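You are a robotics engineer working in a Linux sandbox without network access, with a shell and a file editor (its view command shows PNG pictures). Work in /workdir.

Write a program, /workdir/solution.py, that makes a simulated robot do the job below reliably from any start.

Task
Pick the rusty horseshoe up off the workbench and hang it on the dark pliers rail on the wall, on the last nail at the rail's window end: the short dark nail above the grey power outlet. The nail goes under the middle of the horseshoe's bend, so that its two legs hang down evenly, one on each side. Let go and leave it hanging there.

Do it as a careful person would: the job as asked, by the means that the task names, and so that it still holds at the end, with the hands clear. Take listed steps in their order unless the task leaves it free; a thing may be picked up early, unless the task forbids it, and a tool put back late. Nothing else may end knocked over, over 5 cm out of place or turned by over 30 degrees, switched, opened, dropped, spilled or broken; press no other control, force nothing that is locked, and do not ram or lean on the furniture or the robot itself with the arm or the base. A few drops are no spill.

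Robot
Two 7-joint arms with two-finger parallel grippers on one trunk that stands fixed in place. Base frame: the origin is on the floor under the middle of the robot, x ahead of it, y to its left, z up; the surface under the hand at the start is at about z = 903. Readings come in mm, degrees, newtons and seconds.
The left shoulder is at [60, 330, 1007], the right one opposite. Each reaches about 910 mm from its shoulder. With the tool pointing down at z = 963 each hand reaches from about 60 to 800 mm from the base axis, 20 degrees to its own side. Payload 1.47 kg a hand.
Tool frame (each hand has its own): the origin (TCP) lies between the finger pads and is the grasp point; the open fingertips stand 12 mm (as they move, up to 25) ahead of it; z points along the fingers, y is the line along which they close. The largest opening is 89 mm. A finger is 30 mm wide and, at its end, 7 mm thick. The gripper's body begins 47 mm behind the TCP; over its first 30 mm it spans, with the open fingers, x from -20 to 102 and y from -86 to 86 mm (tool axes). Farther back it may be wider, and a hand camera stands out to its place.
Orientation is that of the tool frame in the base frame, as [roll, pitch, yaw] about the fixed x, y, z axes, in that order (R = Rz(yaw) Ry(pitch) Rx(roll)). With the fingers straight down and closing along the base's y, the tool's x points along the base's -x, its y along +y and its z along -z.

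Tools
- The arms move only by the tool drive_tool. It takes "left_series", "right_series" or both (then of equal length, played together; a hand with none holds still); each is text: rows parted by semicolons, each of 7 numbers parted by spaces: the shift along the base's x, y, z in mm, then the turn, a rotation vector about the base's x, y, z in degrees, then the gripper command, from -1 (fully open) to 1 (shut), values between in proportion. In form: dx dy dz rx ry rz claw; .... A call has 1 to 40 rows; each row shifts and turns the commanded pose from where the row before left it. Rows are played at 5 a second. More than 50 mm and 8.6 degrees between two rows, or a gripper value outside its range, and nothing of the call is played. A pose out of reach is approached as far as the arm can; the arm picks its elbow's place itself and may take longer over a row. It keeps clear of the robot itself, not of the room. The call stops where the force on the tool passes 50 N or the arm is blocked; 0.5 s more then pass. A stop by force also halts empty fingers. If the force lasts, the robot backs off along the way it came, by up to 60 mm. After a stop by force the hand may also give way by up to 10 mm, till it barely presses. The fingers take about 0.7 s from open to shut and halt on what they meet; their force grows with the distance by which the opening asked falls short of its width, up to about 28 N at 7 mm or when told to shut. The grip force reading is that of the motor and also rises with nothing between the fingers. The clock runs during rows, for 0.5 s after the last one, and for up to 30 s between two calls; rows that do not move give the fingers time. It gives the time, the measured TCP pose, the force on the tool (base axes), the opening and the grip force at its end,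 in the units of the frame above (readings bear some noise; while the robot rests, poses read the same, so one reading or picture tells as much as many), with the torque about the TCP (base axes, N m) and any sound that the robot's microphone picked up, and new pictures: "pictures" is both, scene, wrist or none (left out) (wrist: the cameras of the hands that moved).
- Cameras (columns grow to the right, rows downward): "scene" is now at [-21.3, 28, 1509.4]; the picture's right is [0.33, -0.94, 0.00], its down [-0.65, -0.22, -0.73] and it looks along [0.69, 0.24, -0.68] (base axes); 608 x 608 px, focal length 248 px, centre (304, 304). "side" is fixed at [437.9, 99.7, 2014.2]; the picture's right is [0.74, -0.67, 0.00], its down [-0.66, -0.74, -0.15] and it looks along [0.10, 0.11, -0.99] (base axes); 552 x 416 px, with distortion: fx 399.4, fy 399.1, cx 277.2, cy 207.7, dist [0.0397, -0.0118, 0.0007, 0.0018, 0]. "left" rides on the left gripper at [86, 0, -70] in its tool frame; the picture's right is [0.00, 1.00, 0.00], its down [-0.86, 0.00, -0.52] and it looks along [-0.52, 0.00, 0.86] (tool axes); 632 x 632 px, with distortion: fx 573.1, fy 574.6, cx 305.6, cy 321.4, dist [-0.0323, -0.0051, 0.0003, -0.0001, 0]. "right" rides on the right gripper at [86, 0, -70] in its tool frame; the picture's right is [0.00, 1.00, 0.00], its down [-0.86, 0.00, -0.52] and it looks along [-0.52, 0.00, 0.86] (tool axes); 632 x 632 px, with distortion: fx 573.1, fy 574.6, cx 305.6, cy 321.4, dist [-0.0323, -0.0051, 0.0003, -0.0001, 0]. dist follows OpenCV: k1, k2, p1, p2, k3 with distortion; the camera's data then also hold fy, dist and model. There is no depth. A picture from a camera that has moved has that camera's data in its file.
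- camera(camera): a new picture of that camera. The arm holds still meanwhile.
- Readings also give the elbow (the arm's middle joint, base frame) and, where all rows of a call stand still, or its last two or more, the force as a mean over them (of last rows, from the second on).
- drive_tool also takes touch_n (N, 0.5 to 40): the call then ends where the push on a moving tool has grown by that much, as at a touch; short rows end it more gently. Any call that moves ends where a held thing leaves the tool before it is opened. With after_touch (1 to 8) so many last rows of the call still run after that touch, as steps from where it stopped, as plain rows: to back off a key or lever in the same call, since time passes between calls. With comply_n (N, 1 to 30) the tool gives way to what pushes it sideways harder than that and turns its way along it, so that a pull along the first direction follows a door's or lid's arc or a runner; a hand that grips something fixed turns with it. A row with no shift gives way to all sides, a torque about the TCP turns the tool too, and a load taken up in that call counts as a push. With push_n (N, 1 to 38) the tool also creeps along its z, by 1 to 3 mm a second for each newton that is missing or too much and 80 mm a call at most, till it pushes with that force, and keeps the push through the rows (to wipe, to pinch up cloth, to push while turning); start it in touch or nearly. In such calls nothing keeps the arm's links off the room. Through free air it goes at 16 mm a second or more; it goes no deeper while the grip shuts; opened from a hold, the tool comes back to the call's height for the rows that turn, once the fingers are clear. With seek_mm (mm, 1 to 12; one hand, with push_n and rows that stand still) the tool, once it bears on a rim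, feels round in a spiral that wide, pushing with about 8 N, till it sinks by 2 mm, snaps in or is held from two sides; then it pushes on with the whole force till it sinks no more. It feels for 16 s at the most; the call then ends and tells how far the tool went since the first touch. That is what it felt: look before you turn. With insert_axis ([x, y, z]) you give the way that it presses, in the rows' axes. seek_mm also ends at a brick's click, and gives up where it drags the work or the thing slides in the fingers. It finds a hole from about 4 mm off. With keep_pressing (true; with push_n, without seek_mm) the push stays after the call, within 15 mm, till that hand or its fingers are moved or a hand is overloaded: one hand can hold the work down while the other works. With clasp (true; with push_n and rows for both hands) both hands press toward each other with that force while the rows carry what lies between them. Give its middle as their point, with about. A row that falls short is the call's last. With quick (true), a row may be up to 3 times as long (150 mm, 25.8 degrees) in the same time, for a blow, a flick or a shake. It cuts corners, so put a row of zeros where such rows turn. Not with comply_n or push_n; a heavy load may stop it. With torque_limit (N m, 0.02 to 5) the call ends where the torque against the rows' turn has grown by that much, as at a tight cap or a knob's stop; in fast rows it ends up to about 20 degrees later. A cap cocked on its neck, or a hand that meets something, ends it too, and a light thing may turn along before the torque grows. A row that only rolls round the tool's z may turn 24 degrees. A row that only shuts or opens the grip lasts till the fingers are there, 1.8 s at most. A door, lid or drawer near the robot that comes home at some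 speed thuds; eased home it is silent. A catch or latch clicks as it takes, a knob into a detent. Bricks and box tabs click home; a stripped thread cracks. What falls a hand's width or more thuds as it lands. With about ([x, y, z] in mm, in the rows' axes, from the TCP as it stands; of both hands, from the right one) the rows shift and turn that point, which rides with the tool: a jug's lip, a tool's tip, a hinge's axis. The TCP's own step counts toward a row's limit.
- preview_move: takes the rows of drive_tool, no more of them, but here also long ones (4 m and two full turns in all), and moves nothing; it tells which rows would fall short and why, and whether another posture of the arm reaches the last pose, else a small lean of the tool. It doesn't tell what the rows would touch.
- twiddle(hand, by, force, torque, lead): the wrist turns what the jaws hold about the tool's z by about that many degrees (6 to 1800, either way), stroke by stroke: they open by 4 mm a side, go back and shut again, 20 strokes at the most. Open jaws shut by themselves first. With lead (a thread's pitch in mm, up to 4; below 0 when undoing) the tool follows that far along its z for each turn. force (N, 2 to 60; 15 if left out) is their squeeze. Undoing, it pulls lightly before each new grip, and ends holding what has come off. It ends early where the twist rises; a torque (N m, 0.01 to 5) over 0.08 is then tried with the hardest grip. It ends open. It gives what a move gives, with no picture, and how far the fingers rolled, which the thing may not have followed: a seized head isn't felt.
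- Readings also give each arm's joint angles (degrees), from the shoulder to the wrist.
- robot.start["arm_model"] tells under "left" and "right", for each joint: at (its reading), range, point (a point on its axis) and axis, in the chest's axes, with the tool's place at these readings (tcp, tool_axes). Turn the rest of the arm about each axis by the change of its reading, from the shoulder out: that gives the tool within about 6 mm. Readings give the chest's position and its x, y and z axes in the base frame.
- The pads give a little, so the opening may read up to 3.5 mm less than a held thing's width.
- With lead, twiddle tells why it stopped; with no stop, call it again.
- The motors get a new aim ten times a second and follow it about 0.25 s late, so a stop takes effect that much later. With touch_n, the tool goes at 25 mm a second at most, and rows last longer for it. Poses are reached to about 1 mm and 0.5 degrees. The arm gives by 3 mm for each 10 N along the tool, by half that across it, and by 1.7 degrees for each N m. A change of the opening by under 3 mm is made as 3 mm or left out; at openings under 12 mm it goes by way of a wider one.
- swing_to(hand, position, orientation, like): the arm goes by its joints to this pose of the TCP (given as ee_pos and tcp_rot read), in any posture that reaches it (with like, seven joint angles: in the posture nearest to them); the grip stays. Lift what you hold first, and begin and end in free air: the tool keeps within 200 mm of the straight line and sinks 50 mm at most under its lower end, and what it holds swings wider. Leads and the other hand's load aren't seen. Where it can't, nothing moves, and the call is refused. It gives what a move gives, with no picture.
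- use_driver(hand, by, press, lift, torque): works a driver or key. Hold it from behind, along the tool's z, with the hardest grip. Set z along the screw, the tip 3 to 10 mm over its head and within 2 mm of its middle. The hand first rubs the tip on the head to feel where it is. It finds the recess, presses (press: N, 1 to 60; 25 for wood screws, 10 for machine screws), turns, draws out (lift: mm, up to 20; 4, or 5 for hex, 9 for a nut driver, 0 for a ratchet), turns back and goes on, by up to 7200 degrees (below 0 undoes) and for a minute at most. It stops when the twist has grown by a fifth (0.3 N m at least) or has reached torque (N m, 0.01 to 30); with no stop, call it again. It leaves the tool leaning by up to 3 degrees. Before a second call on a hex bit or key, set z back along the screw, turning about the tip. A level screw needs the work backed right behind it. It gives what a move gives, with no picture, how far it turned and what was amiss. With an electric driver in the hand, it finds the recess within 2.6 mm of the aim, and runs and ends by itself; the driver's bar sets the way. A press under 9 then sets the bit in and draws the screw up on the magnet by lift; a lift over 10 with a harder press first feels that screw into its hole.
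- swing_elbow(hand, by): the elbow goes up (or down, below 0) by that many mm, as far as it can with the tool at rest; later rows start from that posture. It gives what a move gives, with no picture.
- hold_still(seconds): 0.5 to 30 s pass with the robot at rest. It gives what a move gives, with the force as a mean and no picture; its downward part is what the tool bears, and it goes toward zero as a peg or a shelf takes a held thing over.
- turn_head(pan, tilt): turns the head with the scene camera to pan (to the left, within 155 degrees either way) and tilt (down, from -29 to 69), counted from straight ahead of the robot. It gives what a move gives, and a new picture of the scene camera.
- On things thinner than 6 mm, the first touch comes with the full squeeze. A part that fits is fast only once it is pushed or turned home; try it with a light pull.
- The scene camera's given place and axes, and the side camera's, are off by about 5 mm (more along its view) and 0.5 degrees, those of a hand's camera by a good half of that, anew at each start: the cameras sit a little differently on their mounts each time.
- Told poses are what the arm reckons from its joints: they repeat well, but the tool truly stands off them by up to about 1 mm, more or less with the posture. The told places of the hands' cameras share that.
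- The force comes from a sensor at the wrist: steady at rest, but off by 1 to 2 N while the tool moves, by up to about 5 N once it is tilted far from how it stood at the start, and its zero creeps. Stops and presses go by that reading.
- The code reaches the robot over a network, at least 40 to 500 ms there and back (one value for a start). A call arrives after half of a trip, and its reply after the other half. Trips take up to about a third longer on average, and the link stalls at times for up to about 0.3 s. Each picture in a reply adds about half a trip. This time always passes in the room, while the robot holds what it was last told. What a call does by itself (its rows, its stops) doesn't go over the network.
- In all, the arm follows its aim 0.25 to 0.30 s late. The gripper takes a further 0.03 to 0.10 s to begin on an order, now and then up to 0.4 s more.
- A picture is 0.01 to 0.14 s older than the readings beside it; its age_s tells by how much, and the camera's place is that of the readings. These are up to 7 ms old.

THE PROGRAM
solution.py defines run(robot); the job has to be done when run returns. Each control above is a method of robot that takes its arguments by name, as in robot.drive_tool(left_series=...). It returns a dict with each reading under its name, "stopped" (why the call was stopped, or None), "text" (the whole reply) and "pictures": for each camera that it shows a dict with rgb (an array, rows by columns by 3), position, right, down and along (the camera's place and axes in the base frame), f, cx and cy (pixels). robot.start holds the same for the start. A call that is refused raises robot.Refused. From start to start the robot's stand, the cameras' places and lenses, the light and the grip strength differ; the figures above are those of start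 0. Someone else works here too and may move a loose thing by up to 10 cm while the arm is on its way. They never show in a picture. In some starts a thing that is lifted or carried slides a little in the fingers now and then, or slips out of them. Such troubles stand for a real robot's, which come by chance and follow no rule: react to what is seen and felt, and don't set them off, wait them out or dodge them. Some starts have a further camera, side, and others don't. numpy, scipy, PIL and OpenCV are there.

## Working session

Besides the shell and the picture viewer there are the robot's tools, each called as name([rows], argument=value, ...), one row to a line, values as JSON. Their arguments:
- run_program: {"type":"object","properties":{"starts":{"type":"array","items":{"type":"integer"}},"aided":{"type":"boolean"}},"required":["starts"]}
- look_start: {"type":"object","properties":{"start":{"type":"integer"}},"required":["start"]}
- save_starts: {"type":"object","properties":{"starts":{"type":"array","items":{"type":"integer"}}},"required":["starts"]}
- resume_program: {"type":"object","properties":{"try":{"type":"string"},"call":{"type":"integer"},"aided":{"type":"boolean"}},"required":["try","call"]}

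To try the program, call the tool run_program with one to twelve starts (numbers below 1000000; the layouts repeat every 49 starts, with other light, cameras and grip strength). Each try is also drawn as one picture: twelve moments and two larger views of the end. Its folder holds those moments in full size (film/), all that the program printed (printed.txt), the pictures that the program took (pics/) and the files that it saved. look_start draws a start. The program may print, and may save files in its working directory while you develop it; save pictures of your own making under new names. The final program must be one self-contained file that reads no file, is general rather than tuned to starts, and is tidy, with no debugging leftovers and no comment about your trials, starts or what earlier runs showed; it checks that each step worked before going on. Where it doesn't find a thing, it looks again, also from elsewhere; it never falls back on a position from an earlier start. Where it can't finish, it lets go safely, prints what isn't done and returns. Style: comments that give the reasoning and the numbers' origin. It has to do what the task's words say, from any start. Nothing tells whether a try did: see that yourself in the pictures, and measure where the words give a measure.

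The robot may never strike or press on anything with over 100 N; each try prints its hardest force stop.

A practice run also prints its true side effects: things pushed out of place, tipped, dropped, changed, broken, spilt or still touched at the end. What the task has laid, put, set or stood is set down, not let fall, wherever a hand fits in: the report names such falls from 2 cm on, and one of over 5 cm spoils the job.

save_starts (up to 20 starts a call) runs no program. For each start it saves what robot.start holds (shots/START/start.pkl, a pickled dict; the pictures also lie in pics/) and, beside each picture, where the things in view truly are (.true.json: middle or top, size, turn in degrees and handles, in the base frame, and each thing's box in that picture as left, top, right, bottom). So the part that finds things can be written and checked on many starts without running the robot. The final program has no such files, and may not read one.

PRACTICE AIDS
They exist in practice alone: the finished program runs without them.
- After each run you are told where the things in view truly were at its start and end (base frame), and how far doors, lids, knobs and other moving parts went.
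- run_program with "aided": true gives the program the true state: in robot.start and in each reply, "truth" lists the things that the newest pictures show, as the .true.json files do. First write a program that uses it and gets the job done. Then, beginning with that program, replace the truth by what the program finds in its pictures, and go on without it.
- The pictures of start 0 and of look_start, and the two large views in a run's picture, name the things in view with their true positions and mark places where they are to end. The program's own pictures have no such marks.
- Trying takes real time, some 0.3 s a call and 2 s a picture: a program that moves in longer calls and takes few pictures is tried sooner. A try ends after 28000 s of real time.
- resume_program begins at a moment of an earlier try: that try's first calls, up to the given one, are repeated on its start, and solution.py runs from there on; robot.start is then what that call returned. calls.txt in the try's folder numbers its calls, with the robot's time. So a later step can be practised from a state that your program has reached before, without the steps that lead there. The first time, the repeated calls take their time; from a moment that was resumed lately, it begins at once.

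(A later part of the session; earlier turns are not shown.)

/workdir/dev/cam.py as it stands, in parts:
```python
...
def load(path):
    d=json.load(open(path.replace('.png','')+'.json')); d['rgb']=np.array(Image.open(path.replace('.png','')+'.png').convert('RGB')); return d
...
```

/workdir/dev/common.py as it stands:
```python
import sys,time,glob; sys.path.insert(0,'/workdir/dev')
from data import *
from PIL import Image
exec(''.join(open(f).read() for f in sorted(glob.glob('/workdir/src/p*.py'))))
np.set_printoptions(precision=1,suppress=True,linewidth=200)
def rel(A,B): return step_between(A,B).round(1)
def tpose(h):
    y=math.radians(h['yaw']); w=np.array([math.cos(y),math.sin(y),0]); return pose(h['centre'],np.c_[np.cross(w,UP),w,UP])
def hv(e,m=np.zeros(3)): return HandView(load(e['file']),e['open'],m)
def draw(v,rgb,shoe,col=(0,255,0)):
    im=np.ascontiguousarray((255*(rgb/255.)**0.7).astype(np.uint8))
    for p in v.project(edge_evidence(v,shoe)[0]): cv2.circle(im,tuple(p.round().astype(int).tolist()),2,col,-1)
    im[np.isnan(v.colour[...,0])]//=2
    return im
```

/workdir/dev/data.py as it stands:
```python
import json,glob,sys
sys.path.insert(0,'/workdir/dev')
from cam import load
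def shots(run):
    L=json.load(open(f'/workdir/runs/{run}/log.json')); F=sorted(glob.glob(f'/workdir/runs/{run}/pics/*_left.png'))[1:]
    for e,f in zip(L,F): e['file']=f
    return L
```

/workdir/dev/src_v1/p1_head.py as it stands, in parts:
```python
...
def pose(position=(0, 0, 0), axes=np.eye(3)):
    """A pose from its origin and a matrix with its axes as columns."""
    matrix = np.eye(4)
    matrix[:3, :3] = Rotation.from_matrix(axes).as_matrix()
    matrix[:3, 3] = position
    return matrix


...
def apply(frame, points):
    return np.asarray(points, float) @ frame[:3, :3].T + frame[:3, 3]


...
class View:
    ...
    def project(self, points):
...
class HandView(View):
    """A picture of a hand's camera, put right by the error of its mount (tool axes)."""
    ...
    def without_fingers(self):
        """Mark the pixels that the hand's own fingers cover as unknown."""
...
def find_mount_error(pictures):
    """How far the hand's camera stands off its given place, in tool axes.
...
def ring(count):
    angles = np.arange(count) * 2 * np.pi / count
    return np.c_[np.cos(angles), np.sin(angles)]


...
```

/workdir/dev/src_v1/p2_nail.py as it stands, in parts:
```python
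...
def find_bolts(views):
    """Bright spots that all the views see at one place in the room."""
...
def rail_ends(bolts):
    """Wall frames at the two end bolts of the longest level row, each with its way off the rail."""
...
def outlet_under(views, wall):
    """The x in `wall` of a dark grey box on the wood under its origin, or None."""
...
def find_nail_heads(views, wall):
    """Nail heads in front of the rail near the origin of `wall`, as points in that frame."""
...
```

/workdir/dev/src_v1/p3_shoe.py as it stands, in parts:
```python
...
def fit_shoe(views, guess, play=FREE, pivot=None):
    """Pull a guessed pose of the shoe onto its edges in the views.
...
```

```bash
cd /workdir; cat > dev/tn2.py <<'E'
exec(open('/workdir/dev/common.py').read())
import json
def lefts(run): return sorted(glob.glob(f'/workdir/runs/{run}/pics/*_left.png'))[1:]
def analyse(run):
    F=lefts(run); st=int(run.split('start')[1]); ny=[250,150,200][st%3]
    k=0
    while True:
        ov=[load(f) for f in F[k:k+2]]
        if abs(ov[0]['position'][2]-1330)>3: break
        k+=2
        views=[HandView(p,88.8,np.zeros(3)).without_fingers() for p in ov]
        bolts=find_bolts(views); print(run,'overview y',round(ov[0]['position'][1]),'bolts',len(bolts))
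        for wall,way in rail_ends(bolts):
            o=outlet_under(views,wall); 
            if o is None or abs(o)>70: continue
            wall=wall@pose([o,0,0]); close=[load(f) for f in F[k:k+3]]; k+=3
            m=find_mount_error(ov+close)
            heads=find_nail_heads([HandView(p,88.8,m).without_fingers() for p in close],wall)
            print('    wall',wall[:3,3]-[0,ny,0],'yaw',round(math.degrees(math.atan2(wall[1,2],-wall[0,2])),1),'mount',m,'heads',[apply(wall,h)-[872.3,ny,1214.5] for h in heads])
if __name__=='__main__':
    for run in sys.argv[1:]: analyse(run)
E
python3 dev/tn2.py $(ls runs | grep -E '^01[3689]')
```

```text
013_start0 overview y 276 bolts 5
    wall [ 893.2   13.6 1214.4] yaw -0.5 mount [ 1.2 -2.   0.2] heads [array([ 0.3, -0.3,  0.4])]
013_start1 overview y 204 bolts 7
    wall [ 892.6   17.5 1218.9] yaw 0.3 mount [1.2 3.1 1.5] heads [array([ 0.3,  0.8, -0.1])]
013_start2 overview y 251 bolts 6
    wall [ 894.2   16.3 1215.3] yaw 0.2 mount [-0.5  0.   0.9] heads [array([ 1.1,  0.6, -1.2])]
016_start0 overview y 276 bolts 5
    wall [ 893.6   14.3 1214.3] yaw -0.3 mount [ 1.1 -1.9  0.2] heads [array([-0.4, -0.7,  0.6])]
016_start2 overview y 251 bolts 6
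    wall [ 894.2   16.3 1215.3] yaw 0.2 mount [-0.5  0.   0.9] heads [array([ 1.1,  0.6, -1.2])]
016_start3 overview y 281 bolts 3
016_start3 overview y 131 bolts 4
016_start3 overview y 431 bolts 8
    wall [ 886.4   20.1 1216. ] yaw -0.3 mount [-1.2 -1.8  5.7] heads [array([-0.1, -1.6, -2.8])]
016_start4 overview y 222 bolts 7
    wall [ 894.5   13.6 1213.2] yaw 0.1 mount [ 0.9 -0.8 -0.9] heads [array([-0.8, -0.2,  0.9])]
016_start5 overview y 254 bolts 6
    wall [ 899.8   13.2 1211.5] yaw 0.2 mount [ 1.9 -0.6 -6.1] heads [array([ 0.9,  0.1, -0.7]), array([ 18.6, -67.2,  -8.8])]
016_start5 overview y 103 bolts 4
    wall [ 900.4    1.1 1211.2] yaw -0.9 mount [ 1.9 -0.5 -6.1] heads [array([ 2.6,  0.6, -0.6])]
016_start7 overview y 218 bolts 6
    wall [ 892.2   14.8 1212.6] yaw -0.0 mount [-0.6 -2.8  1.8] heads [array([ 0.4, -0. , -0.9])]
018_start5 overview y 254 bolts 6
    wall [ 899.8   13.2 1211.5] yaw 0.2 mount [ 1.9 -0.6 -6.1] heads [array([ 0.9,  0.1, -0.5]), array([ 18.6, -67.4,  -8.8])]
018_start5 overview y 104 bolts 4
    wall [ 900.3    1.8 1211.2] yaw -0.5 mount [ 1.9 -0.5 -6.1] heads [array([ 1.5,  1. , -1. ]), array([ 20.1, -67.3,  -9.6])]
019_start0 overview y 276 bolts 5
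    wall [ 893.6   14.3 1214.3] yaw -0.3 mount [ 1.1 -1.9  0.2] heads [array([-0.6, -0.7,  0.8])]
019_start2 overview y 251 bolts 6
    wall [ 894.5   16.6 1215.1] yaw 0.1 mount [-0.5  0.   0.9] heads [array([ 1.2,  0.6, -1.4])]
019_start3 overview y 281 bolts 6
    wall [ 882.    14.5 1211.1] yaw 0.3 mount [-1.3 -1.9  5.7] heads [array([ 0.4, -1.6, -3.1])]
019_start4 overview y 222 bolts 7
    wall [ 893.9   13.6 1213.4] yaw 0.1 mount [ 1.  -0.8 -0.9] heads [array([-0.5,  0.2,  0.4])]
019_start7 overview y 218 bolts 6
    wall [ 892.1   14.8 1212.7] yaw -0.1 mount [-0.6 -2.8  1.8] heads [array([-0.2,  0. , -0.3])]
019_start8 overview y 206 bolts 5
    wall [ 885.8   13.5 1217.4] yaw 0.3 mount [-1.4  0.4  4.6] heads [array([ 0.4,  0.5, -0.1])]
```

```bash
cd /workdir; cat > dev/tm.py <<'E'
exec(open('/workdir/dev/common.py').read())
import json
def pairs(run):
    L=json.load(open(f'/workdir/runs/{run}/log.json')); F=sorted(glob.glob(f'/workdir/runs/{run}/pics/*_left.png'))[1:]
    out=[]; op=88.8
    for e in L:
        if e['op'] is not None: op=e['op']
        if e['call']=='camera': e['op']=op; e['file']=F[len(out)]; out.append(e)
    return out
if __name__=='__main__':
  for run in sys.argv[1:]:
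    P=pairs(run); N=[e for e in P if e['where'].startswith('locate_nail')][-5:]
    m=find_mount_error([load(e['file']) for e in N]); print(run,'mount',m, 'from close only',find_mount_error([load(e['file']) for e in N[2:]]),'bench',find_mount_error([load(e['file']) for e in P if e['where'].startswith('search')][:4]))
    for e in [e for e in P if e['where'].startswith(('search','take_from_bench','close_on'))][:7]:
        v=HandView(load(e['file']),e['op'],m).without_fingers(); T=tpose(e['h'])
        f=fit_shoe([v],fit_shoe([v],T).pose); d=f.pose[:3,3]-T[:3,3]
        print('   ',e['where'][:16],round(f.support,2),'err',d,'in tool',d@v.tool[:3,:3],'dist',round(np.linalg.norm(v.eye-T[:3,3])))
E
python3 dev/tm.py 019_start3 019_start8 018_start5 019_start0
```

```text
019_start3 mount [-1.3 -1.9  5.7] from close only [-1.2 -1.9  5.7] bench [-1.2 -1.8  5.8]
    search_bench 1.0 err [2.  2.2 1.9] in tool [ 2.2 -2.6 -1. ] dist 365
    search_bench 1.0 err [1.8 1.6 3.5] in tool [ 2.7 -2.2 -2.4] dist 371
    search_bench 0.98 err [1.9 1.  1.5] in tool [ 1.9 -1.6 -0.6] dist 365
    search_bench 0.98 err [2.3 1.1 1.9] in tool [ 2.4 -1.9 -0.7] dist 361
    take_from_bench 1.0 err [ 1.6 -0.   0.3] in tool [ 0.1 -1.6 -0.3] dist 219
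    take_from_bench 1.0 err [ 1.5 -0.3 -0.7] in tool [ 0.3 -1.5  0.7] dist 158
    close_on<take_fr 1.0 err [ 1.9 -2.8  1.3] in tool [ 2.8 -1.8 -1.3] dist 129
019_start8 mount [-1.4  0.4  4.6] from close only [-1.4  0.4  4.7] bench [-1.3  0.3  4.6]
    search_bench 1.0 err [ 1.5 -1.   3.1] in tool [ 3.1  0.4 -1.8] dist 365
    search_bench 0.96 err [ 1.8 -2.1  4. ] in tool [ 4.3  0.9 -2.1] dist 371
    search_bench 1.0 err [ 1.3 -2.6  1.3] in tool [2.7 1.6 0.2] dist 367
    search_bench 1.0 err [ 1.3 -2.4  2.1] in tool [ 3.1  1.4 -0.6] dist 361
    take_from_bench 1.0 err [ 1.2 -1.8  1. ] in tool [ 1.8 -1.2 -1. ] dist 220
    take_from_bench 1.0 err [ 1.  -1.  -0.3] in tool [ 1.  -1.   0.3] dist 159
    close_on<take_fr 1.0 err [ 1.5 -1.6  4. ] in tool [ 1.7 -1.4 -4. ] dist 129
018_start5 mount [ 1.9 -0.5 -6.1] from close only [ 2.  -0.5 -6.1] bench [ 1.9 -0.6 -6.1]
    search_bench 0.96 err [0.5 0.3 1.4] in tool [ 1.1 -0.5 -1. ] dist 375
    search_bench 1.0 err [ 0.8 -1.   2.4] in tool [ 2.2  0.5 -1.5] dist 382
    search_bench 0.98 err [ 0.3 -1.7 -2.3] in tool [-0.2  1.3  2.6] dist 377
    search_bench 0.98 err [ 0.8 -1.3  0.5] in tool [1.4 0.7 0.2] dist 372
    take_from_bench 1.0 err [ 1.  -1.  -0.3] in tool [ 1.  -1.   0.3] dist 229
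    take_from_bench 1.0 err [ 1.  -0.6 -0.9] in tool [ 0.7 -1.   0.8] dist 168
    close_on<take_fr 1.0 err [ 1.4 -3.6  2.3] in tool [ 3.6 -1.2 -2.3] dist 138
019_start0 mount [ 1.1 -1.9  0.2] from close only [ 1.3 -2.   0.1] bench [ 1.2 -2.   0.1]
    search_bench 1.0 err [ 0.1 -0.9  1.7] in tool [ 1.1  0.9 -1.3] dist 370
    search_bench 0.96 err [ 0.1 -1.6  3.5] in tool [ 2.4  1.4 -2.6] dist 376
    search_bench 0.98 err [ 0.2 -2.8 -3.6] in tool [-0.7  2.5  3.8] dist 371
    search_bench 1.0 err [-0.2 -1.8  1.9] in tool [ 1.5  1.7 -1.3] dist 366
    take_from_bench 1.0 err [ 0.3 -2.4  0.2] in tool [ 2.4 -0.2 -0.2] dist 225
    take_from_bench 1.0 err [ 0.4 -2.3 -0.5] in tool [ 2.3 -0.3  0.5] dist 164
    close_on<take_fr 1.0 err [ 1.  -4.   1.3] in tool [ 4.  -0.8 -1.3] dist 134
```

```bash
cd /workdir; cat > dev/tn3.py <<'E'
__name__='x'
exec(open('/workdir/dev/tm.py').read())
ims=[]
for run in sys.argv[1:]:
    st=int(run.split('start')[1]); ny=[250,150,200][st%3]
    P=pairs(run); N=[e for e in P if e['where'].startswith('locate_nail')][-5:]
    m=find_mount_error([load(e['file']) for e in N]); row=[]
    V=[HandView(load(e['file']),88.8,m) for e in N[2:]]
    wall=pose([894,ny+14,1214.5],np.array([[0,-1,0],[0,0,1],[-1,0,0.]]).T)
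    H=[apply(wall,h) for h in find_nail_heads(V,wall)]; print(run,[h-[872.3,ny,1214.5] for h in H])
    for e,v in zip(N[2:],V):
        rgb=load(e['file'])['rgb']; c=v.project(np.array([872.3,ny,1214.5])); x,y=c.round().astype(int)
        im=(255*(rgb/255.)**0.6).astype(np.uint8)[y-50:y+50,x-50:x+50]; im=cv2.resize(im,None,fx=4,fy=4,interpolation=cv2.INTER_CUBIC)
        for p,col in [(np.array([872.3,ny,1214.5]),(0,255,0))]+[(h,(255,0,0)) for h in H]:
            for w in ring(16):
                q=(v.project(p+[0,4*w[0],4*w[1]])-[x-50,y-50]+0.5)*4; cv2.circle(im,tuple(q.round().astype(int).tolist()),1,col,-1)
        row.append(im)
    ims.append(np.hstack(row))
Image.fromarray(np.vstack(ims)).save('/workdir/dev/m.png')
E
python3 dev/tn3.py 019_start3 019_start0
```

```text
019_start3 [array([ 0.2, -1.7, -3. ])]
019_start0 [array([-0.3, -0.5,  0.7])]
```

View /workdir/dev/m.png

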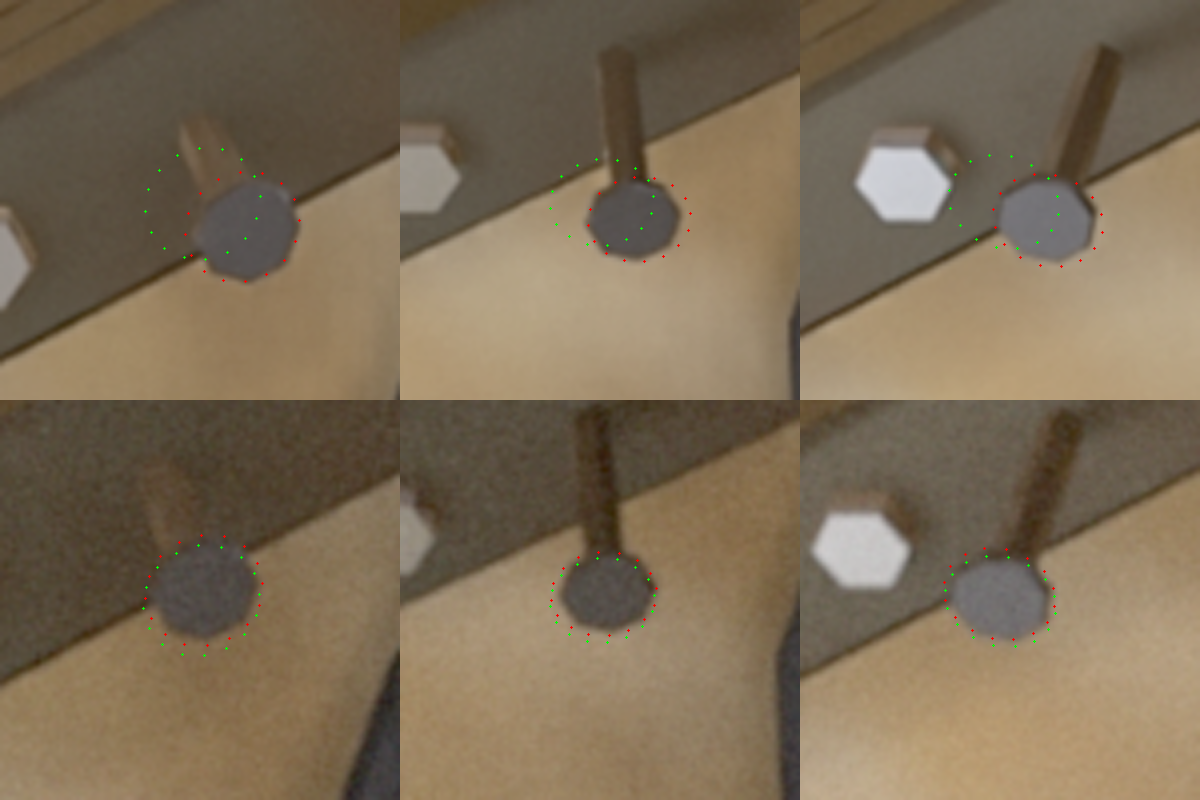

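```bash
cd /workdir; wc -l src/*.py dev/*.py; cat src/p1_head.py src/p2_nail.py
```

```text
  225 src/p1_head.py
   95 src/p2_nail.py
  123 src/p3_shoe.py
   27 src/p4_room.py
  136 src/p5_hand.py
  388 src/p6_job.py
   83 dev/aided1.py
   29 dev/base.py
   21 dev/cam.py
   14 dev/common.py
    7 dev/data.py
   34 dev/endure.py
   23 dev/kin.py
   11 dev/log.py
    7 dev/mont.py
   24 dev/prev.py
   29 dev/quiet.py
   12 dev/showlog.py
   23 dev/t1.py
   10 dev/tab.py
   14 dev/tf.py
   16 dev/th.py
   36 dev/th2.py
   17 dev/tm.py
   12 dev/tn.py
   21 dev/tn2.py
   19 dev/tn3.py
   45 dev/trace.py
   15 dev/ts.py
   11 dev/tst.py
 1527 total
"""Hang the rusty horseshoe on the last nail at the window end of the pliers rail.

The left hand does the job, guided by its own camera:
  1. It finds the rail by its row of bolts, the end with the outlet under it, and the last nail.
  2. It finds the shoe by its outline and pinches the band one piece away from the middle of the
     bend, which leaves that middle free for the nail and in the camera's view.
  3. In front of the nail it measures how the shoe now sits in the fingers, passes it over the
     nail's head, lowers it till the nail bears it, lets go and checks how it hangs.
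A shoe that is moved, slips out or hangs askew is looked for and taken again.

Units are mm, degrees and newtons. A pose is a 4 x 4 matrix in the base frame, unless its name
says otherwise.
"""
import itertools
import math
from collections import namedtuple

import cv2
import numpy as np
from scipy import ndimage, spatial
from scipy.spatial.transform import Rotation

UP = np.array([0.0, 0.0, 1.0])
BENCH_Z = 903.0  # as given for the robot's stand; the fingertips find the true height by touch
SHOULDER = np.array([60.0, 330.0, 1007.0])  # of the left arm, as given

# The gripper, in its tool frame, from the robot's description.
FULL_OPENING = 88.8
CAMERA_AT = np.array([86.0, 0.0, -70.0])
CAMERA_AXES = np.array([[0.0, 1.0, 0.0], [-0.856, 0.0, -0.517], [-0.517, 0.0, 0.856]])
# The two edges of an open pad that its camera sees best, as their ends on the pad's face.
PAD_EDGES = np.array([[[-11.0, 0, 11.0], [10.0, 0, 11.0]], [[-15.0, 0, 7.0], [-15.0, 0, -10.0]]])
FINGERTIP = 25.5  # how far the tips stand ahead of the TCP when the fingers are nearly shut

# The shoe, measured in close-up pictures. Its own frame has x across, y toward the bend and z
# out of the face that the hand comes from. The band is eight straight pieces with chamfered edges.
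HALF_BAND = np.array([[0.0, 55.0], [37.5, 39.0], [55.6, 7.8], [53.9, -32.0], [41.2, -59.5]])
BAND = np.c_[np.r_[HALF_BAND[:0:-1] * [-1, 1], HALF_BAND], np.zeros(9)]  # middle line, leg to leg
BAND_WIDTH, THICKNESS, CHAMFER = 20.0, 8.0, 2.0
SHOE_RADIUS = 70.0
SEAT = np.array([0.0, 42.0, 0.0])  # axis of a 4 mm shank that lies in the bend's inner corner

# The nail, measured likewise.
HEAD_RADIUS = 4.0


class Setback(Exception):
    """A step didn't work, but the job can go on after a new look."""


class GiveUp(Exception):
    """The job can't be finished."""


# ---------------------------------------------------------------------------------------------
# Geometry

def unit(vectors):
    vectors = np.asarray(vectors, float)
    return vectors / np.linalg.norm(vectors, axis=-1, keepdims=True)


def pose(position=(0, 0, 0), axes=np.eye(3)):
    """A pose from its origin and a matrix with its axes as columns."""
    matrix = np.eye(4)
    matrix[:3, :3] = Rotation.from_matrix(axes).as_matrix()
    matrix[:3, 3] = position
    return matrix


def turned(rotation_vector):
    return pose(axes=Rotation.from_rotvec(rotation_vector, degrees=True).as_matrix())


def apply(frame, points):
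    return np.asarray(points, float) @ frame[:3, :3].T + frame[:3, 3]


def inverse(frame):
    return np.linalg.inv(frame)


def step_between(start, end):
    """The shift and the rotation vector, in base axes, that lead from one pose to another."""
    turn = Rotation.from_matrix(end[:3, :3] @ start[:3, :3].T).as_rotvec(degrees=True)
    return np.r_[end[:3, 3] - start[:3, 3], turn]


def stepped(start, step):
    return pose(start[:3, 3] + step[:3], turned(step[3:])[:3, :3] @ start[:3, :3])


def apart(first, second):
    """How far two poses are apart: (mm, degrees)."""
    step = step_between(first, second)
    return np.linalg.norm(step[:3]), np.linalg.norm(step[3:])


def aimed_camera(eye, target, picture_down):
    """The tool pose that puts the hand's camera at `eye`, looking at `target`."""
    along = unit(np.subtract(target, eye))
    right = unit(np.cross(picture_down, along))
    axes = np.c_[right, np.cross(along, right), along] @ CAMERA_AXES
    return pose(eye, axes) @ pose(-CAMERA_AT)


def plane_grid(frame, xs, ys, z=0.0):
    """Points of a plane in `frame`, as a picture with a column for each x and a row for each y."""
    x, y = np.meshgrid(xs, ys)
    return apply(frame, np.dstack([x, y, np.full(x.shape, z)]))


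# ---------------------------------------------------------------------------------------------
# Pictures

class View:
    """A picture with its camera. Colours are logarithms, so contrasts don't depend on the light."""

    def __init__(self, picture):
        self.eye = np.array(picture["position"], float)
        self.axes = np.array([picture["right"], picture["down"], picture["along"]], float)
        self.focal = np.array([picture["f"], picture.get("fy", picture["f"])], float)
        self.centre = np.array([picture["cx"], picture["cy"]], float)
        self.distortion = np.array(picture.get("dist", [0] * 5), float)
        rgb = cv2.GaussianBlur(np.asarray(picture["rgb"], np.float32), (0, 0), 0.8)
        self.colour = np.log(rgb + 12.0)  # the offset keeps the grain of dark parts down

    def project(self, points):
        local = (points - self.eye) @ self.axes.T
        # Points behind the camera or far off its axis must not fold back into the picture.
        x, y = np.moveaxis(local[..., :2] / np.maximum(local[..., 2:], 1e-3), -1, 0).clip(-1.6, 1.6)
        k1, k2, p1, p2, k3 = self.distortion
        r2 = x * x + y * y
        radial = 1 + r2 * (k1 + r2 * (k2 + r2 * k3))
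        bent = np.stack([x * radial + 2 * p1 * x * y + p2 * (r2 + 2 * x * x),
                         y * radial + 2 * p2 * x * y + p1 * (r2 + 2 * y * y)], -1)
        return bent * self.focal + self.centre

    def rays(self, pixels):
        ideal = ((np.asarray(pixels, float) - self.centre) / self.focal).reshape(-1, 1, 2)
        ideal = cv2.undistortPoints(ideal, np.eye(3), self.distortion).reshape(-1, 2)
        return unit(np.c_[ideal, np.ones(len(ideal))] @ self.axes)

    def sample(self, points):
        """Colours seen at a two-dimensional array of points; NaN where the picture doesn't tell."""
        pixels = self.project(points).astype(np.float32)
        return cv2.remap(self.colour, pixels, None, cv2.INTER_LINEAR, borderValue=(np.nan,) * 3)


class HandView(View):
    """A picture of a hand's camera, put right by the error of its mount (tool axes)."""

    def __init__(self, picture, opening, mount_error):
        super().__init__(picture)
        self.opening = opening
        self.tool = pose(self.eye, self.axes.T @ CAMERA_AXES) @ pose(-CAMERA_AT)
        self.eye += self.tool[:3, :3] @ mount_error

    def without_fingers(self):
        """Mark the pixels that the hand's own fingers cover as unknown."""
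        tip = fingertip(self.opening)
        hidden = np.zeros(self.colour.shape[:2], np.uint8)
        # Each finger is a thin end on a thick knuckle; 1 mm is added all round.
        for side, (thick, end) in itertools.product((-1, 1), ((9, tip + 1), (30, tip - 22))):
            across = side * (self.opening / 2 + np.array([-1, thick]))
            corners = apply(self.tool, list(itertools.product((-16, 16), across, (-35, end))))
            cv2.fillConvexPoly(hidden, cv2.convexHull(self.project(corners).astype(np.int32)), 1)
        self.colour[hidden > 0] = np.nan
        return self


def fingertip(opening):
    """How far the tips stand ahead of the TCP: the fingers swing on links, so they draw back as they open."""
    return FINGERTIP - (FINGERTIP - 12.0) * (opening / FULL_OPENING) ** 3


def find_mount_error(pictures):
    """How far the hand's camera stands off its given place, in tool axes.

    Each wide open pad shows two inner edges, along its end and along its far side. They stay put
    while the background changes from picture to picture, and their places on the tool are known.
    """
    error = np.zeros(3)
    offsets = np.arange(-14, 14, 0.1)
    for reach in (9.0, 1.2):  # first over all that a mount may be off, then finely
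        views = [HandView(picture, FULL_OPENING, error) for picture in pictures]
        trials = np.mgrid[(slice(-reach, reach, 61j),) * 3].reshape(3, -1).T
        score = 0
        for side, (start, end) in itertools.product((-1, 1), PAD_EDGES):
            edge = np.linspace(start, end, 12) + [0, side * FULL_OPENING / 2, 0]
            across = unit(np.cross(edge[-1] - edge[0], edge[0] - CAMERA_AT - error))
            lines = edge[:, None] + offsets[:, None] * across
            colour = np.array([view.sample(apply(view.tool, lines)) for view in views])
            change = np.linalg.norm(ndimage.gaussian_filter1d(colour, 3, axis=2, order=1), axis=3)
            strength = np.nan_to_num(change / (change + 0.03)).mean((0, 1))
            score += np.interp(-trials @ across, offsets, strength)
        error = error + trials[score.argmax()]
    return error


def brightness(colour):
    return colour.mean(-1)


def warmth(colour):
    """Red against blue: high for wood, rust and the rail, near zero for anything grey."""
    return colour[..., 0] - colour[..., 2]


def peaks(score, threshold, spacing):
    """Indices of the local maxima over a threshold, the highest first."""
    found = np.argwhere((score == ndimage.maximum_filter(score, spacing)) & (score > threshold))
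    return found[np.argsort(-score[tuple(found.T)])]


def ring(count):
    angles = np.arange(count) * 2 * np.pi / count
    return np.c_[np.cos(angles), np.sin(angles)]


def shifted(image, columns, rows):
    """The picture whose each pixel shows what lies that far on from it."""
    shift = np.float32([[1, 0, -columns], [0, 1, -rows]])
    return cv2.warpAffine(image, shift, image.shape[1::-1], borderMode=cv2.BORDER_REPLICATE)


# ---------------------------------------------------------------------------------------------
# Seeing the rail and the nail. A wall frame has x to the right, y up and z out of the wall.

def bright_spots(view):
    """Pixels of small bright spots with dark all round, as the bolts on the rail are."""
    grey = brightness(view.colour)
    # From 300 to 500 mm away an 8 mm bolt spans 9 to 15 px; a ring of 9 px radius is on the rail.
    circle = cv2.circle(np.zeros((19, 19), np.uint8), (9, 9), 9, 1)
    around = cv2.dilate(np.nan_to_num(grey, nan=9.0), circle)
    contrast = np.nan_to_num(cv2.GaussianBlur(grey, (0, 0), 1.5) - around).clip(0)
    contrast[around > np.nanmedian(grey)] = 0
    return np.reshape([np.add(ndimage.center_of_mass(contrast[row - 6:row + 7, column - 6:column + 7]),
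                              [row - 6, column - 6])[::-1]
                       for row, column in peaks(contrast[9:-9, 9:-9], 0.15, 19) + 9], (-1, 2))


def find_bolts(views):
    """Bright spots that all the views see at one place in the room."""
    spots = [bright_spots(view) for view in views]
    if not all(len(found) for found in spots):
        return np.empty((0, 3))
    rays = [view.rays(found) for view, found in zip(views, spots)]
    bolts = []
    for first, second in itertools.product(rays[0], rays[1]):
        (depth, _), miss = np.linalg.lstsq(np.c_[first, -second], views[1].eye - views[0].eye)[:2]
        point = views[0].eye + depth * first
        if 150 < depth < 900 and miss.sum() < 2.0 ** 2 and all(
                np.linalg.norm(found - view.project(point), axis=1).min() < 3
                for view, found in zip(views[2:], spots[2:])):
            bolts.append(point)
    return np.reshape(bolts, (-1, 3))


def rail_ends(bolts):
    """Wall frames at the two end bolts of the longest level row, each with its way off the rail."""
    row = []
    for first, second in itertools.combinations(bolts, 2):
        way = (second - first) * [1, 1, 0]
        if np.linalg.norm(way) > 60:
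            on_line = bolts[np.linalg.norm(np.cross(bolts - first, unit(way)), axis=1) < 5]
            row = max(row, on_line, key=len)
    if len(row) < 4:
        return []
    middle = row.mean(0)
    right = unit(np.linalg.svd(row - middle)[2][0] * [1, 1, 0])
    right *= -np.sign(np.cross(right, UP) @ middle)  # the wall's z has to face the robot
    along = (row - middle) @ right
    return [(pose(middle + right * (way * (way * along).max()), np.c_[right, UP, np.cross(right, UP)]), way)
            for way in (1, -1)]


def outlet_under(views, wall):
    """The x in `wall` of a dark grey box on the wood under its origin, or None."""
    xs, ys = np.arange(-130, 131, 2.0), np.arange(-240, -59, 2.0)
    for view in views:
        colour = view.sample(plane_grid(wall, xs, ys, -20.0))  # its front: a little behind the rail's
        known = ~np.isnan(colour[..., 0])
        if known.mean() < 0.5:
            continue
        grey = ((warmth(colour) < 0.6 * np.percentile(warmth(colour)[known], 70))
                & (brightness(colour) < np.percentile(brightness(colour)[known], 70) - 0.3))
        # A 50 x 70 mm window fits the outlet, but neither a cable nor a handle of the pliers.
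        filled = cv2.blur(grey.astype(np.float32), (25, 35), borderType=cv2.BORDER_CONSTANT)
        if filled.max() > 0.8:
            return xs[np.nonzero(filled > filled.max() - 0.05)[1]].mean()
    return None


def head_contrast(views, wall, xs, ys, z):
    """For each view, how much each place of a plane looks like a dark grey disc of a nail's size."""
    spacing = xs[1] - xs[0]
    scores = []
    for view in views:
        colour = view.sample(plane_grid(wall, xs, ys, z))
        tone = warmth(colour) + 0.5 * brightness(colour)  # the head is greyer and darker than wood
        tone = cv2.GaussianBlur(tone, (0, 0), 0.4 / spacing)
        rim = [shifted(tone, *(way * (HEAD_RADIUS + 0.7))) - shifted(tone, *(way * (HEAD_RADIUS - 0.7)))
               for way in ring(16) / spacing]
        scores.append(np.nan_to_num(np.tanh(np.array(rim) / 0.6)).mean(0))
    return np.array(scores)


def find_nail_heads(views, wall):
    """Nail heads in front of the rail near the origin of `wall`, as points in that frame."""
    def best_places(xs, ys, zs, spacing):
        score = np.array([head_contrast(views, wall, xs, ys, z) for z in zs])
        score = (score.mean(1) + score.min(1)) / 2  # only at its true depth do all views agree
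        return [np.array([xs[i], ys[j], zs[k]]) for k, j, i in peaks(score, 0.2, spacing)]

    rough = best_places(np.arange(-90, 90, 0.5), np.arange(-14, 14, 0.5), np.arange(10, 40, 1.0), 41)
    fine = np.arange(-7, 7, 0.2)
    return [head for x, y, z in rough
            for head in best_places(x + fine, y + fine, z + np.arange(-1.5, 1.6, 0.25), 99)[:1]]
```

```bash
cd /workdir; cat src/p3_shoe.py src/p4_room.py
```

```text
# ---------------------------------------------------------------------------------------------
# Seeing the shoe

PIECE_MIDDLES = (BAND[1:] + BAND[:-1]) / 2
PIECE_WAYS = unit(np.diff(BAND, axis=0))
# Short stretches of the band's two sides, three to a piece: middle, direction, way out of the band.
EDGE_AT, EDGE_ALONG, EDGE_OUT = map(np.array, zip(*[
    (middle + offset * way, way, side * np.cross(way, UP))
    for middle, way in zip(PIECE_MIDDLES, PIECE_WAYS) for offset in (-10, 0, 10) for side in (1, -1)]))
# Corners of one side's cross-section as (out, up), from the front face round to the back face.
SECTION = np.array([[BAND_WIDTH / 2 - CHAMFER, THICKNESS / 2], [BAND_WIDTH / 2, THICKNESS / 2 - CHAMFER],
                    [BAND_WIDTH / 2, CHAMFER - THICKNESS / 2], [BAND_WIDTH / 2 - CHAMFER, -THICKNESS / 2]])
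ACROSS = np.arange(-9, 9.01, 0.25)  # offsets at which the picture is searched for each edge

# How a shoe can move, in mm along and degrees about x, y and z.
FREE = np.array([8, 8, 8, 5, 5, 8.0])
ON_BENCH = np.array([3, 3, 0.3, 0.5, 0.5, 4])  # pushed about, but not lifted
IN_FINGERS = np.array([3, 0.15, 3, 6, 4, 0.2])  # tool axes: the pads fix its place across them

# support: the share of the visible outline that is there; match: how sharply, to rank rival fits
Fit = namedtuple("Fit", "pose support match")


def edge_evidence(view, shoe):
    """Look across each visible stretch of the shoe's outline.

    Returns the stretches' places, the directions looked along, and for each offset in ACROSS how
    well the picture's edges match the outline and the chamfers' lines inside it.
    """
    at, along, out = apply(shoe, EDGE_AT), EDGE_ALONG @ shoe[:3, :3].T, EDGE_OUT @ shoe[:3, :3].T
    across = unit(np.cross(along, at - view.eye))
    across *= np.sign((across * out).sum(1, keepdims=True))
    corners = SECTION[:, :1] * out[:, None] + SECTION[:, 1:] * shoe[:3, 2]
    reach = (corners * across[:, None]).sum(2)
    outermost = reach.argmax(1)
    stretches = np.arange(len(at))
    at = at + corners[stretches, outermost]

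    lines = at[:, None] + ACROSS[:, None] * across[:, None]
    colour = np.mean([view.sample(lines + offset * along[:, None]) for offset in (-4, -2, 0, 2, 4)], axis=0)
    seen = ~np.isnan(colour[:, np.abs(ACROSS) <= 2.5]).any((1, 2))
    # An edge is the change of colour over about three pixels, and over 1 mm at least.
    span = max(2, round(1.5 * np.linalg.norm(shoe[:3, 3] - view.eye) / view.focal[0] / 0.25))
    change = np.zeros(colour.shape[:2])
    change[:, span:-span] = np.linalg.norm(colour[:, 2 * span:] - colour[:, :-2 * span], axis=2)
    edges = np.nan_to_num(change / (change + 0.4))  # a glint counts little more than a plain edge
    evidence = edges.copy()
    for corner in range(3):
        inward = np.round((reach[stretches, outermost] - reach[:, corner]) / 0.25).astype(int)
        inner = np.take_along_axis(edges, (np.arange(len(ACROSS)) - inward[:, None]).clip(0, len(ACROSS) - 1), 1)
        evidence += 0.5 * inner * (corner < outermost)[:, None]
    return at[seen], across[seen], evidence[seen], edges[seen]


def fit_shoe(views, guess, play=FREE, pivot=None):
    """Pull a guessed pose of the shoe onto its edges in the views.

    `play` says how far it may have shifted along and turned about the axes of `pivot`, or of its
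    own frame. That matters only where the views leave the pose open.
    """
    pivot = guess if pivot is None else pivot
    to_radians = np.r_[1, 1, 1, np.radians([1, 1, 1])]
    to_pivot_axes = np.kron(np.eye(2), pivot[:3, :3].T)
    stiffness = to_pivot_axes.T @ np.diag((play * to_radians) ** -2.0) @ to_pivot_axes
    shoe, moved = guess, np.zeros(6)
    for window in (5.0, 4.0, 3.0, 2.0, 1.5, 1.0, 0.6, 0.6):
        at, across, evidence, edges = map(np.concatenate, zip(*[edge_evidence(view, shoe) for view in views]))
        if len(at) < 8:
            return Fit(guess, 0.0, 0.0)
        pull = evidence ** 3 * np.exp(-0.5 * (ACROSS / max(window, 1.0)) ** 2) + 1e-9
        near_best = pull * (np.abs(ACROSS - ACROSS[pull.argmax(1)][:, None]) <= 0.75)
        offsets = near_best @ ACROSS / near_best.sum(1)
        trust = edges.max(1) * near_best.sum(1) / pull.sum(1)
        lever = np.c_[across, np.cross(at - pivot[:3, 3] - moved[:3], across)]
        step = np.zeros(6)
        for _ in range(4):  # least squares that give less and less weight to stray edges
            weight = trust / (1 + ((offsets - lever @ step) / (0.5 * window)) ** 2) / (0.3 * window) ** 2
            step = np.linalg.solve(lever.T * weight @ lever + stiffness,
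                                   lever.T * weight @ offsets - stiffness @ moved)
        moved += step
        shoe = stepped(pivot, moved / to_radians) @ inverse(pivot) @ guess
    on_outline = edges[:, np.abs(ACROSS) <= 0.75].max(1)
    support = np.mean(on_outline > np.maximum(0.2, 1.3 * np.median(edges, axis=1)))
    return Fit(shoe, support, support * evidence[:, ACROSS == 0].mean())


def best_fit(views, guesses, play=FREE, pivot=None):
    """The best of the fits from several guesses, or None if the views don't bear it out."""
    best = max((fit_shoe(views, guess, play, pivot) for guess in guesses), key=lambda fit: fit.match, default=None)
    return best.pose if best and best.support >= 0.8 else None


def shoe_guesses(view, count=6):
    """The places where the view looks most like a shoe lying on the bench, the best first."""
    spacing, directions = 2.0, 36
    foot = view.eye + view.axes[2] * (BENCH_Z - view.eye[2]) / min(view.axes[2, 2], -0.5)
    top = pose([foot[0], foot[1], BENCH_Z + THICKNESS])
    offsets = np.arange(-340, 340, spacing / 2)
    colour = cv2.resize(view.sample(plane_grid(top, offsets, offsets)), None, fx=0.5, fy=0.5,
                        interpolation=cv2.INTER_AREA)
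    slope_x, slope_y = (np.nan_to_num(cv2.Sobel(colour, -1, *order) / 4) for order in ((1, 0), (0, 1)))
    brown = np.nan_to_num((warmth(colour) > 0.1) & (warmth(colour) < 0.9)).astype(np.float32)

    bars = []  # for each direction, how much each place looks like the middle of a piece of the band
    for c, s in ring(2 * directions)[:directions]:
        across = np.linalg.norm(c * slope_y - s * slope_x, axis=2)
        edge = (across - 1.5 * np.linalg.norm(c * slope_x + s * slope_y, axis=2)).clip(0)
        edge = cv2.dilate(edge / (edge + 0.2), np.ones((3, 3), np.uint8))
        half = np.array([-s, c]) * BAND_WIDTH / 2 / spacing
        bar = np.sqrt(shifted(edge, *half) * shifted(edge, *-half)) * (0.5 + 0.5 * brown)
        bars.append(np.mean([shifted(bar, c * k / spacing, s * k / spacing) for k in (-12, -6, 0, 6, 12)], axis=0))

    turns = [turned(UP * 180 * k / directions) for k in range(2 * directions)]
    score = np.zeros((len(turns),) + brown.shape, np.float32)
    for layer, turn in zip(score, turns):
        for middle, way in zip(apply(turn, PIECE_MIDDLES), apply(turn, PIECE_WAYS)):
            direction = round(math.atan2(way[1], way[0]) / math.pi * directions) % directions
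            layer += shifted(bars[direction], *middle[:2] / spacing) / len(PIECE_WAYS)
    places = offsets[::2] + spacing / 4
    return [top @ pose([places[i], places[j], -THICKNESS / 2]) @ turns[k]
            for k, j, i in peaks(score, 0.15, (5, 9, 9))[:count]]



# ---------------------------------------------------------------------------------------------
# Seeing what else is on the bench

def edge_points(first, second):
    """Points on the edges of whatever two views show. The camera is only shifted between them."""
    right = unit(second.eye - first.eye)
    down = unit(np.cross(first.axes[2], right))
    # Both are resampled at half their resolution, so that their rows run along the shift.
    focal, disparities = first.focal[0] / 2, 96
    rays = plane_grid(pose(axes=np.c_[right, down, np.cross(right, down)]),
                      np.arange(-200 - disparities, 200) / focal, np.arange(-200, 200) / focal, 1.0)
    colours = [view.sample(view.eye + rays) for view in (first, second)]
    matcher = cv2.StereoSGBM_create(0, disparities, 5, P1=400, P2=2400, disp12MaxDiff=1, uniquenessRatio=15,
                                    speckleWindowSize=150, speckleRange=1, mode=cv2.STEREO_SGBM_MODE_HH)
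    disparity = matcher.compute(*[(60 * np.nan_to_num(colour - 2)).astype(np.uint8) for colour in colours]) / 16

    edges = []  # plain surfaces match anywhere, and so do the borders of the pictures
    for colour in colours:
        slope = np.linalg.norm(ndimage.gaussian_filter(colour, (1, 1, 0), order=(0, 1, 0)), axis=2)
        edges.append(np.nan_to_num(slope) > 5 * np.nanmedian(slope))
    rows, columns = np.nonzero(edges[0] & (disparity > 1))
    disparity = disparity[rows, columns]
    depth = focal * np.linalg.norm(second.eye - first.eye) / disparity
    in_both = edges[1][rows, columns - disparity.round().astype(int)]
    return (first.eye + rays[rows, columns] * depth[:, None])[in_both]
```

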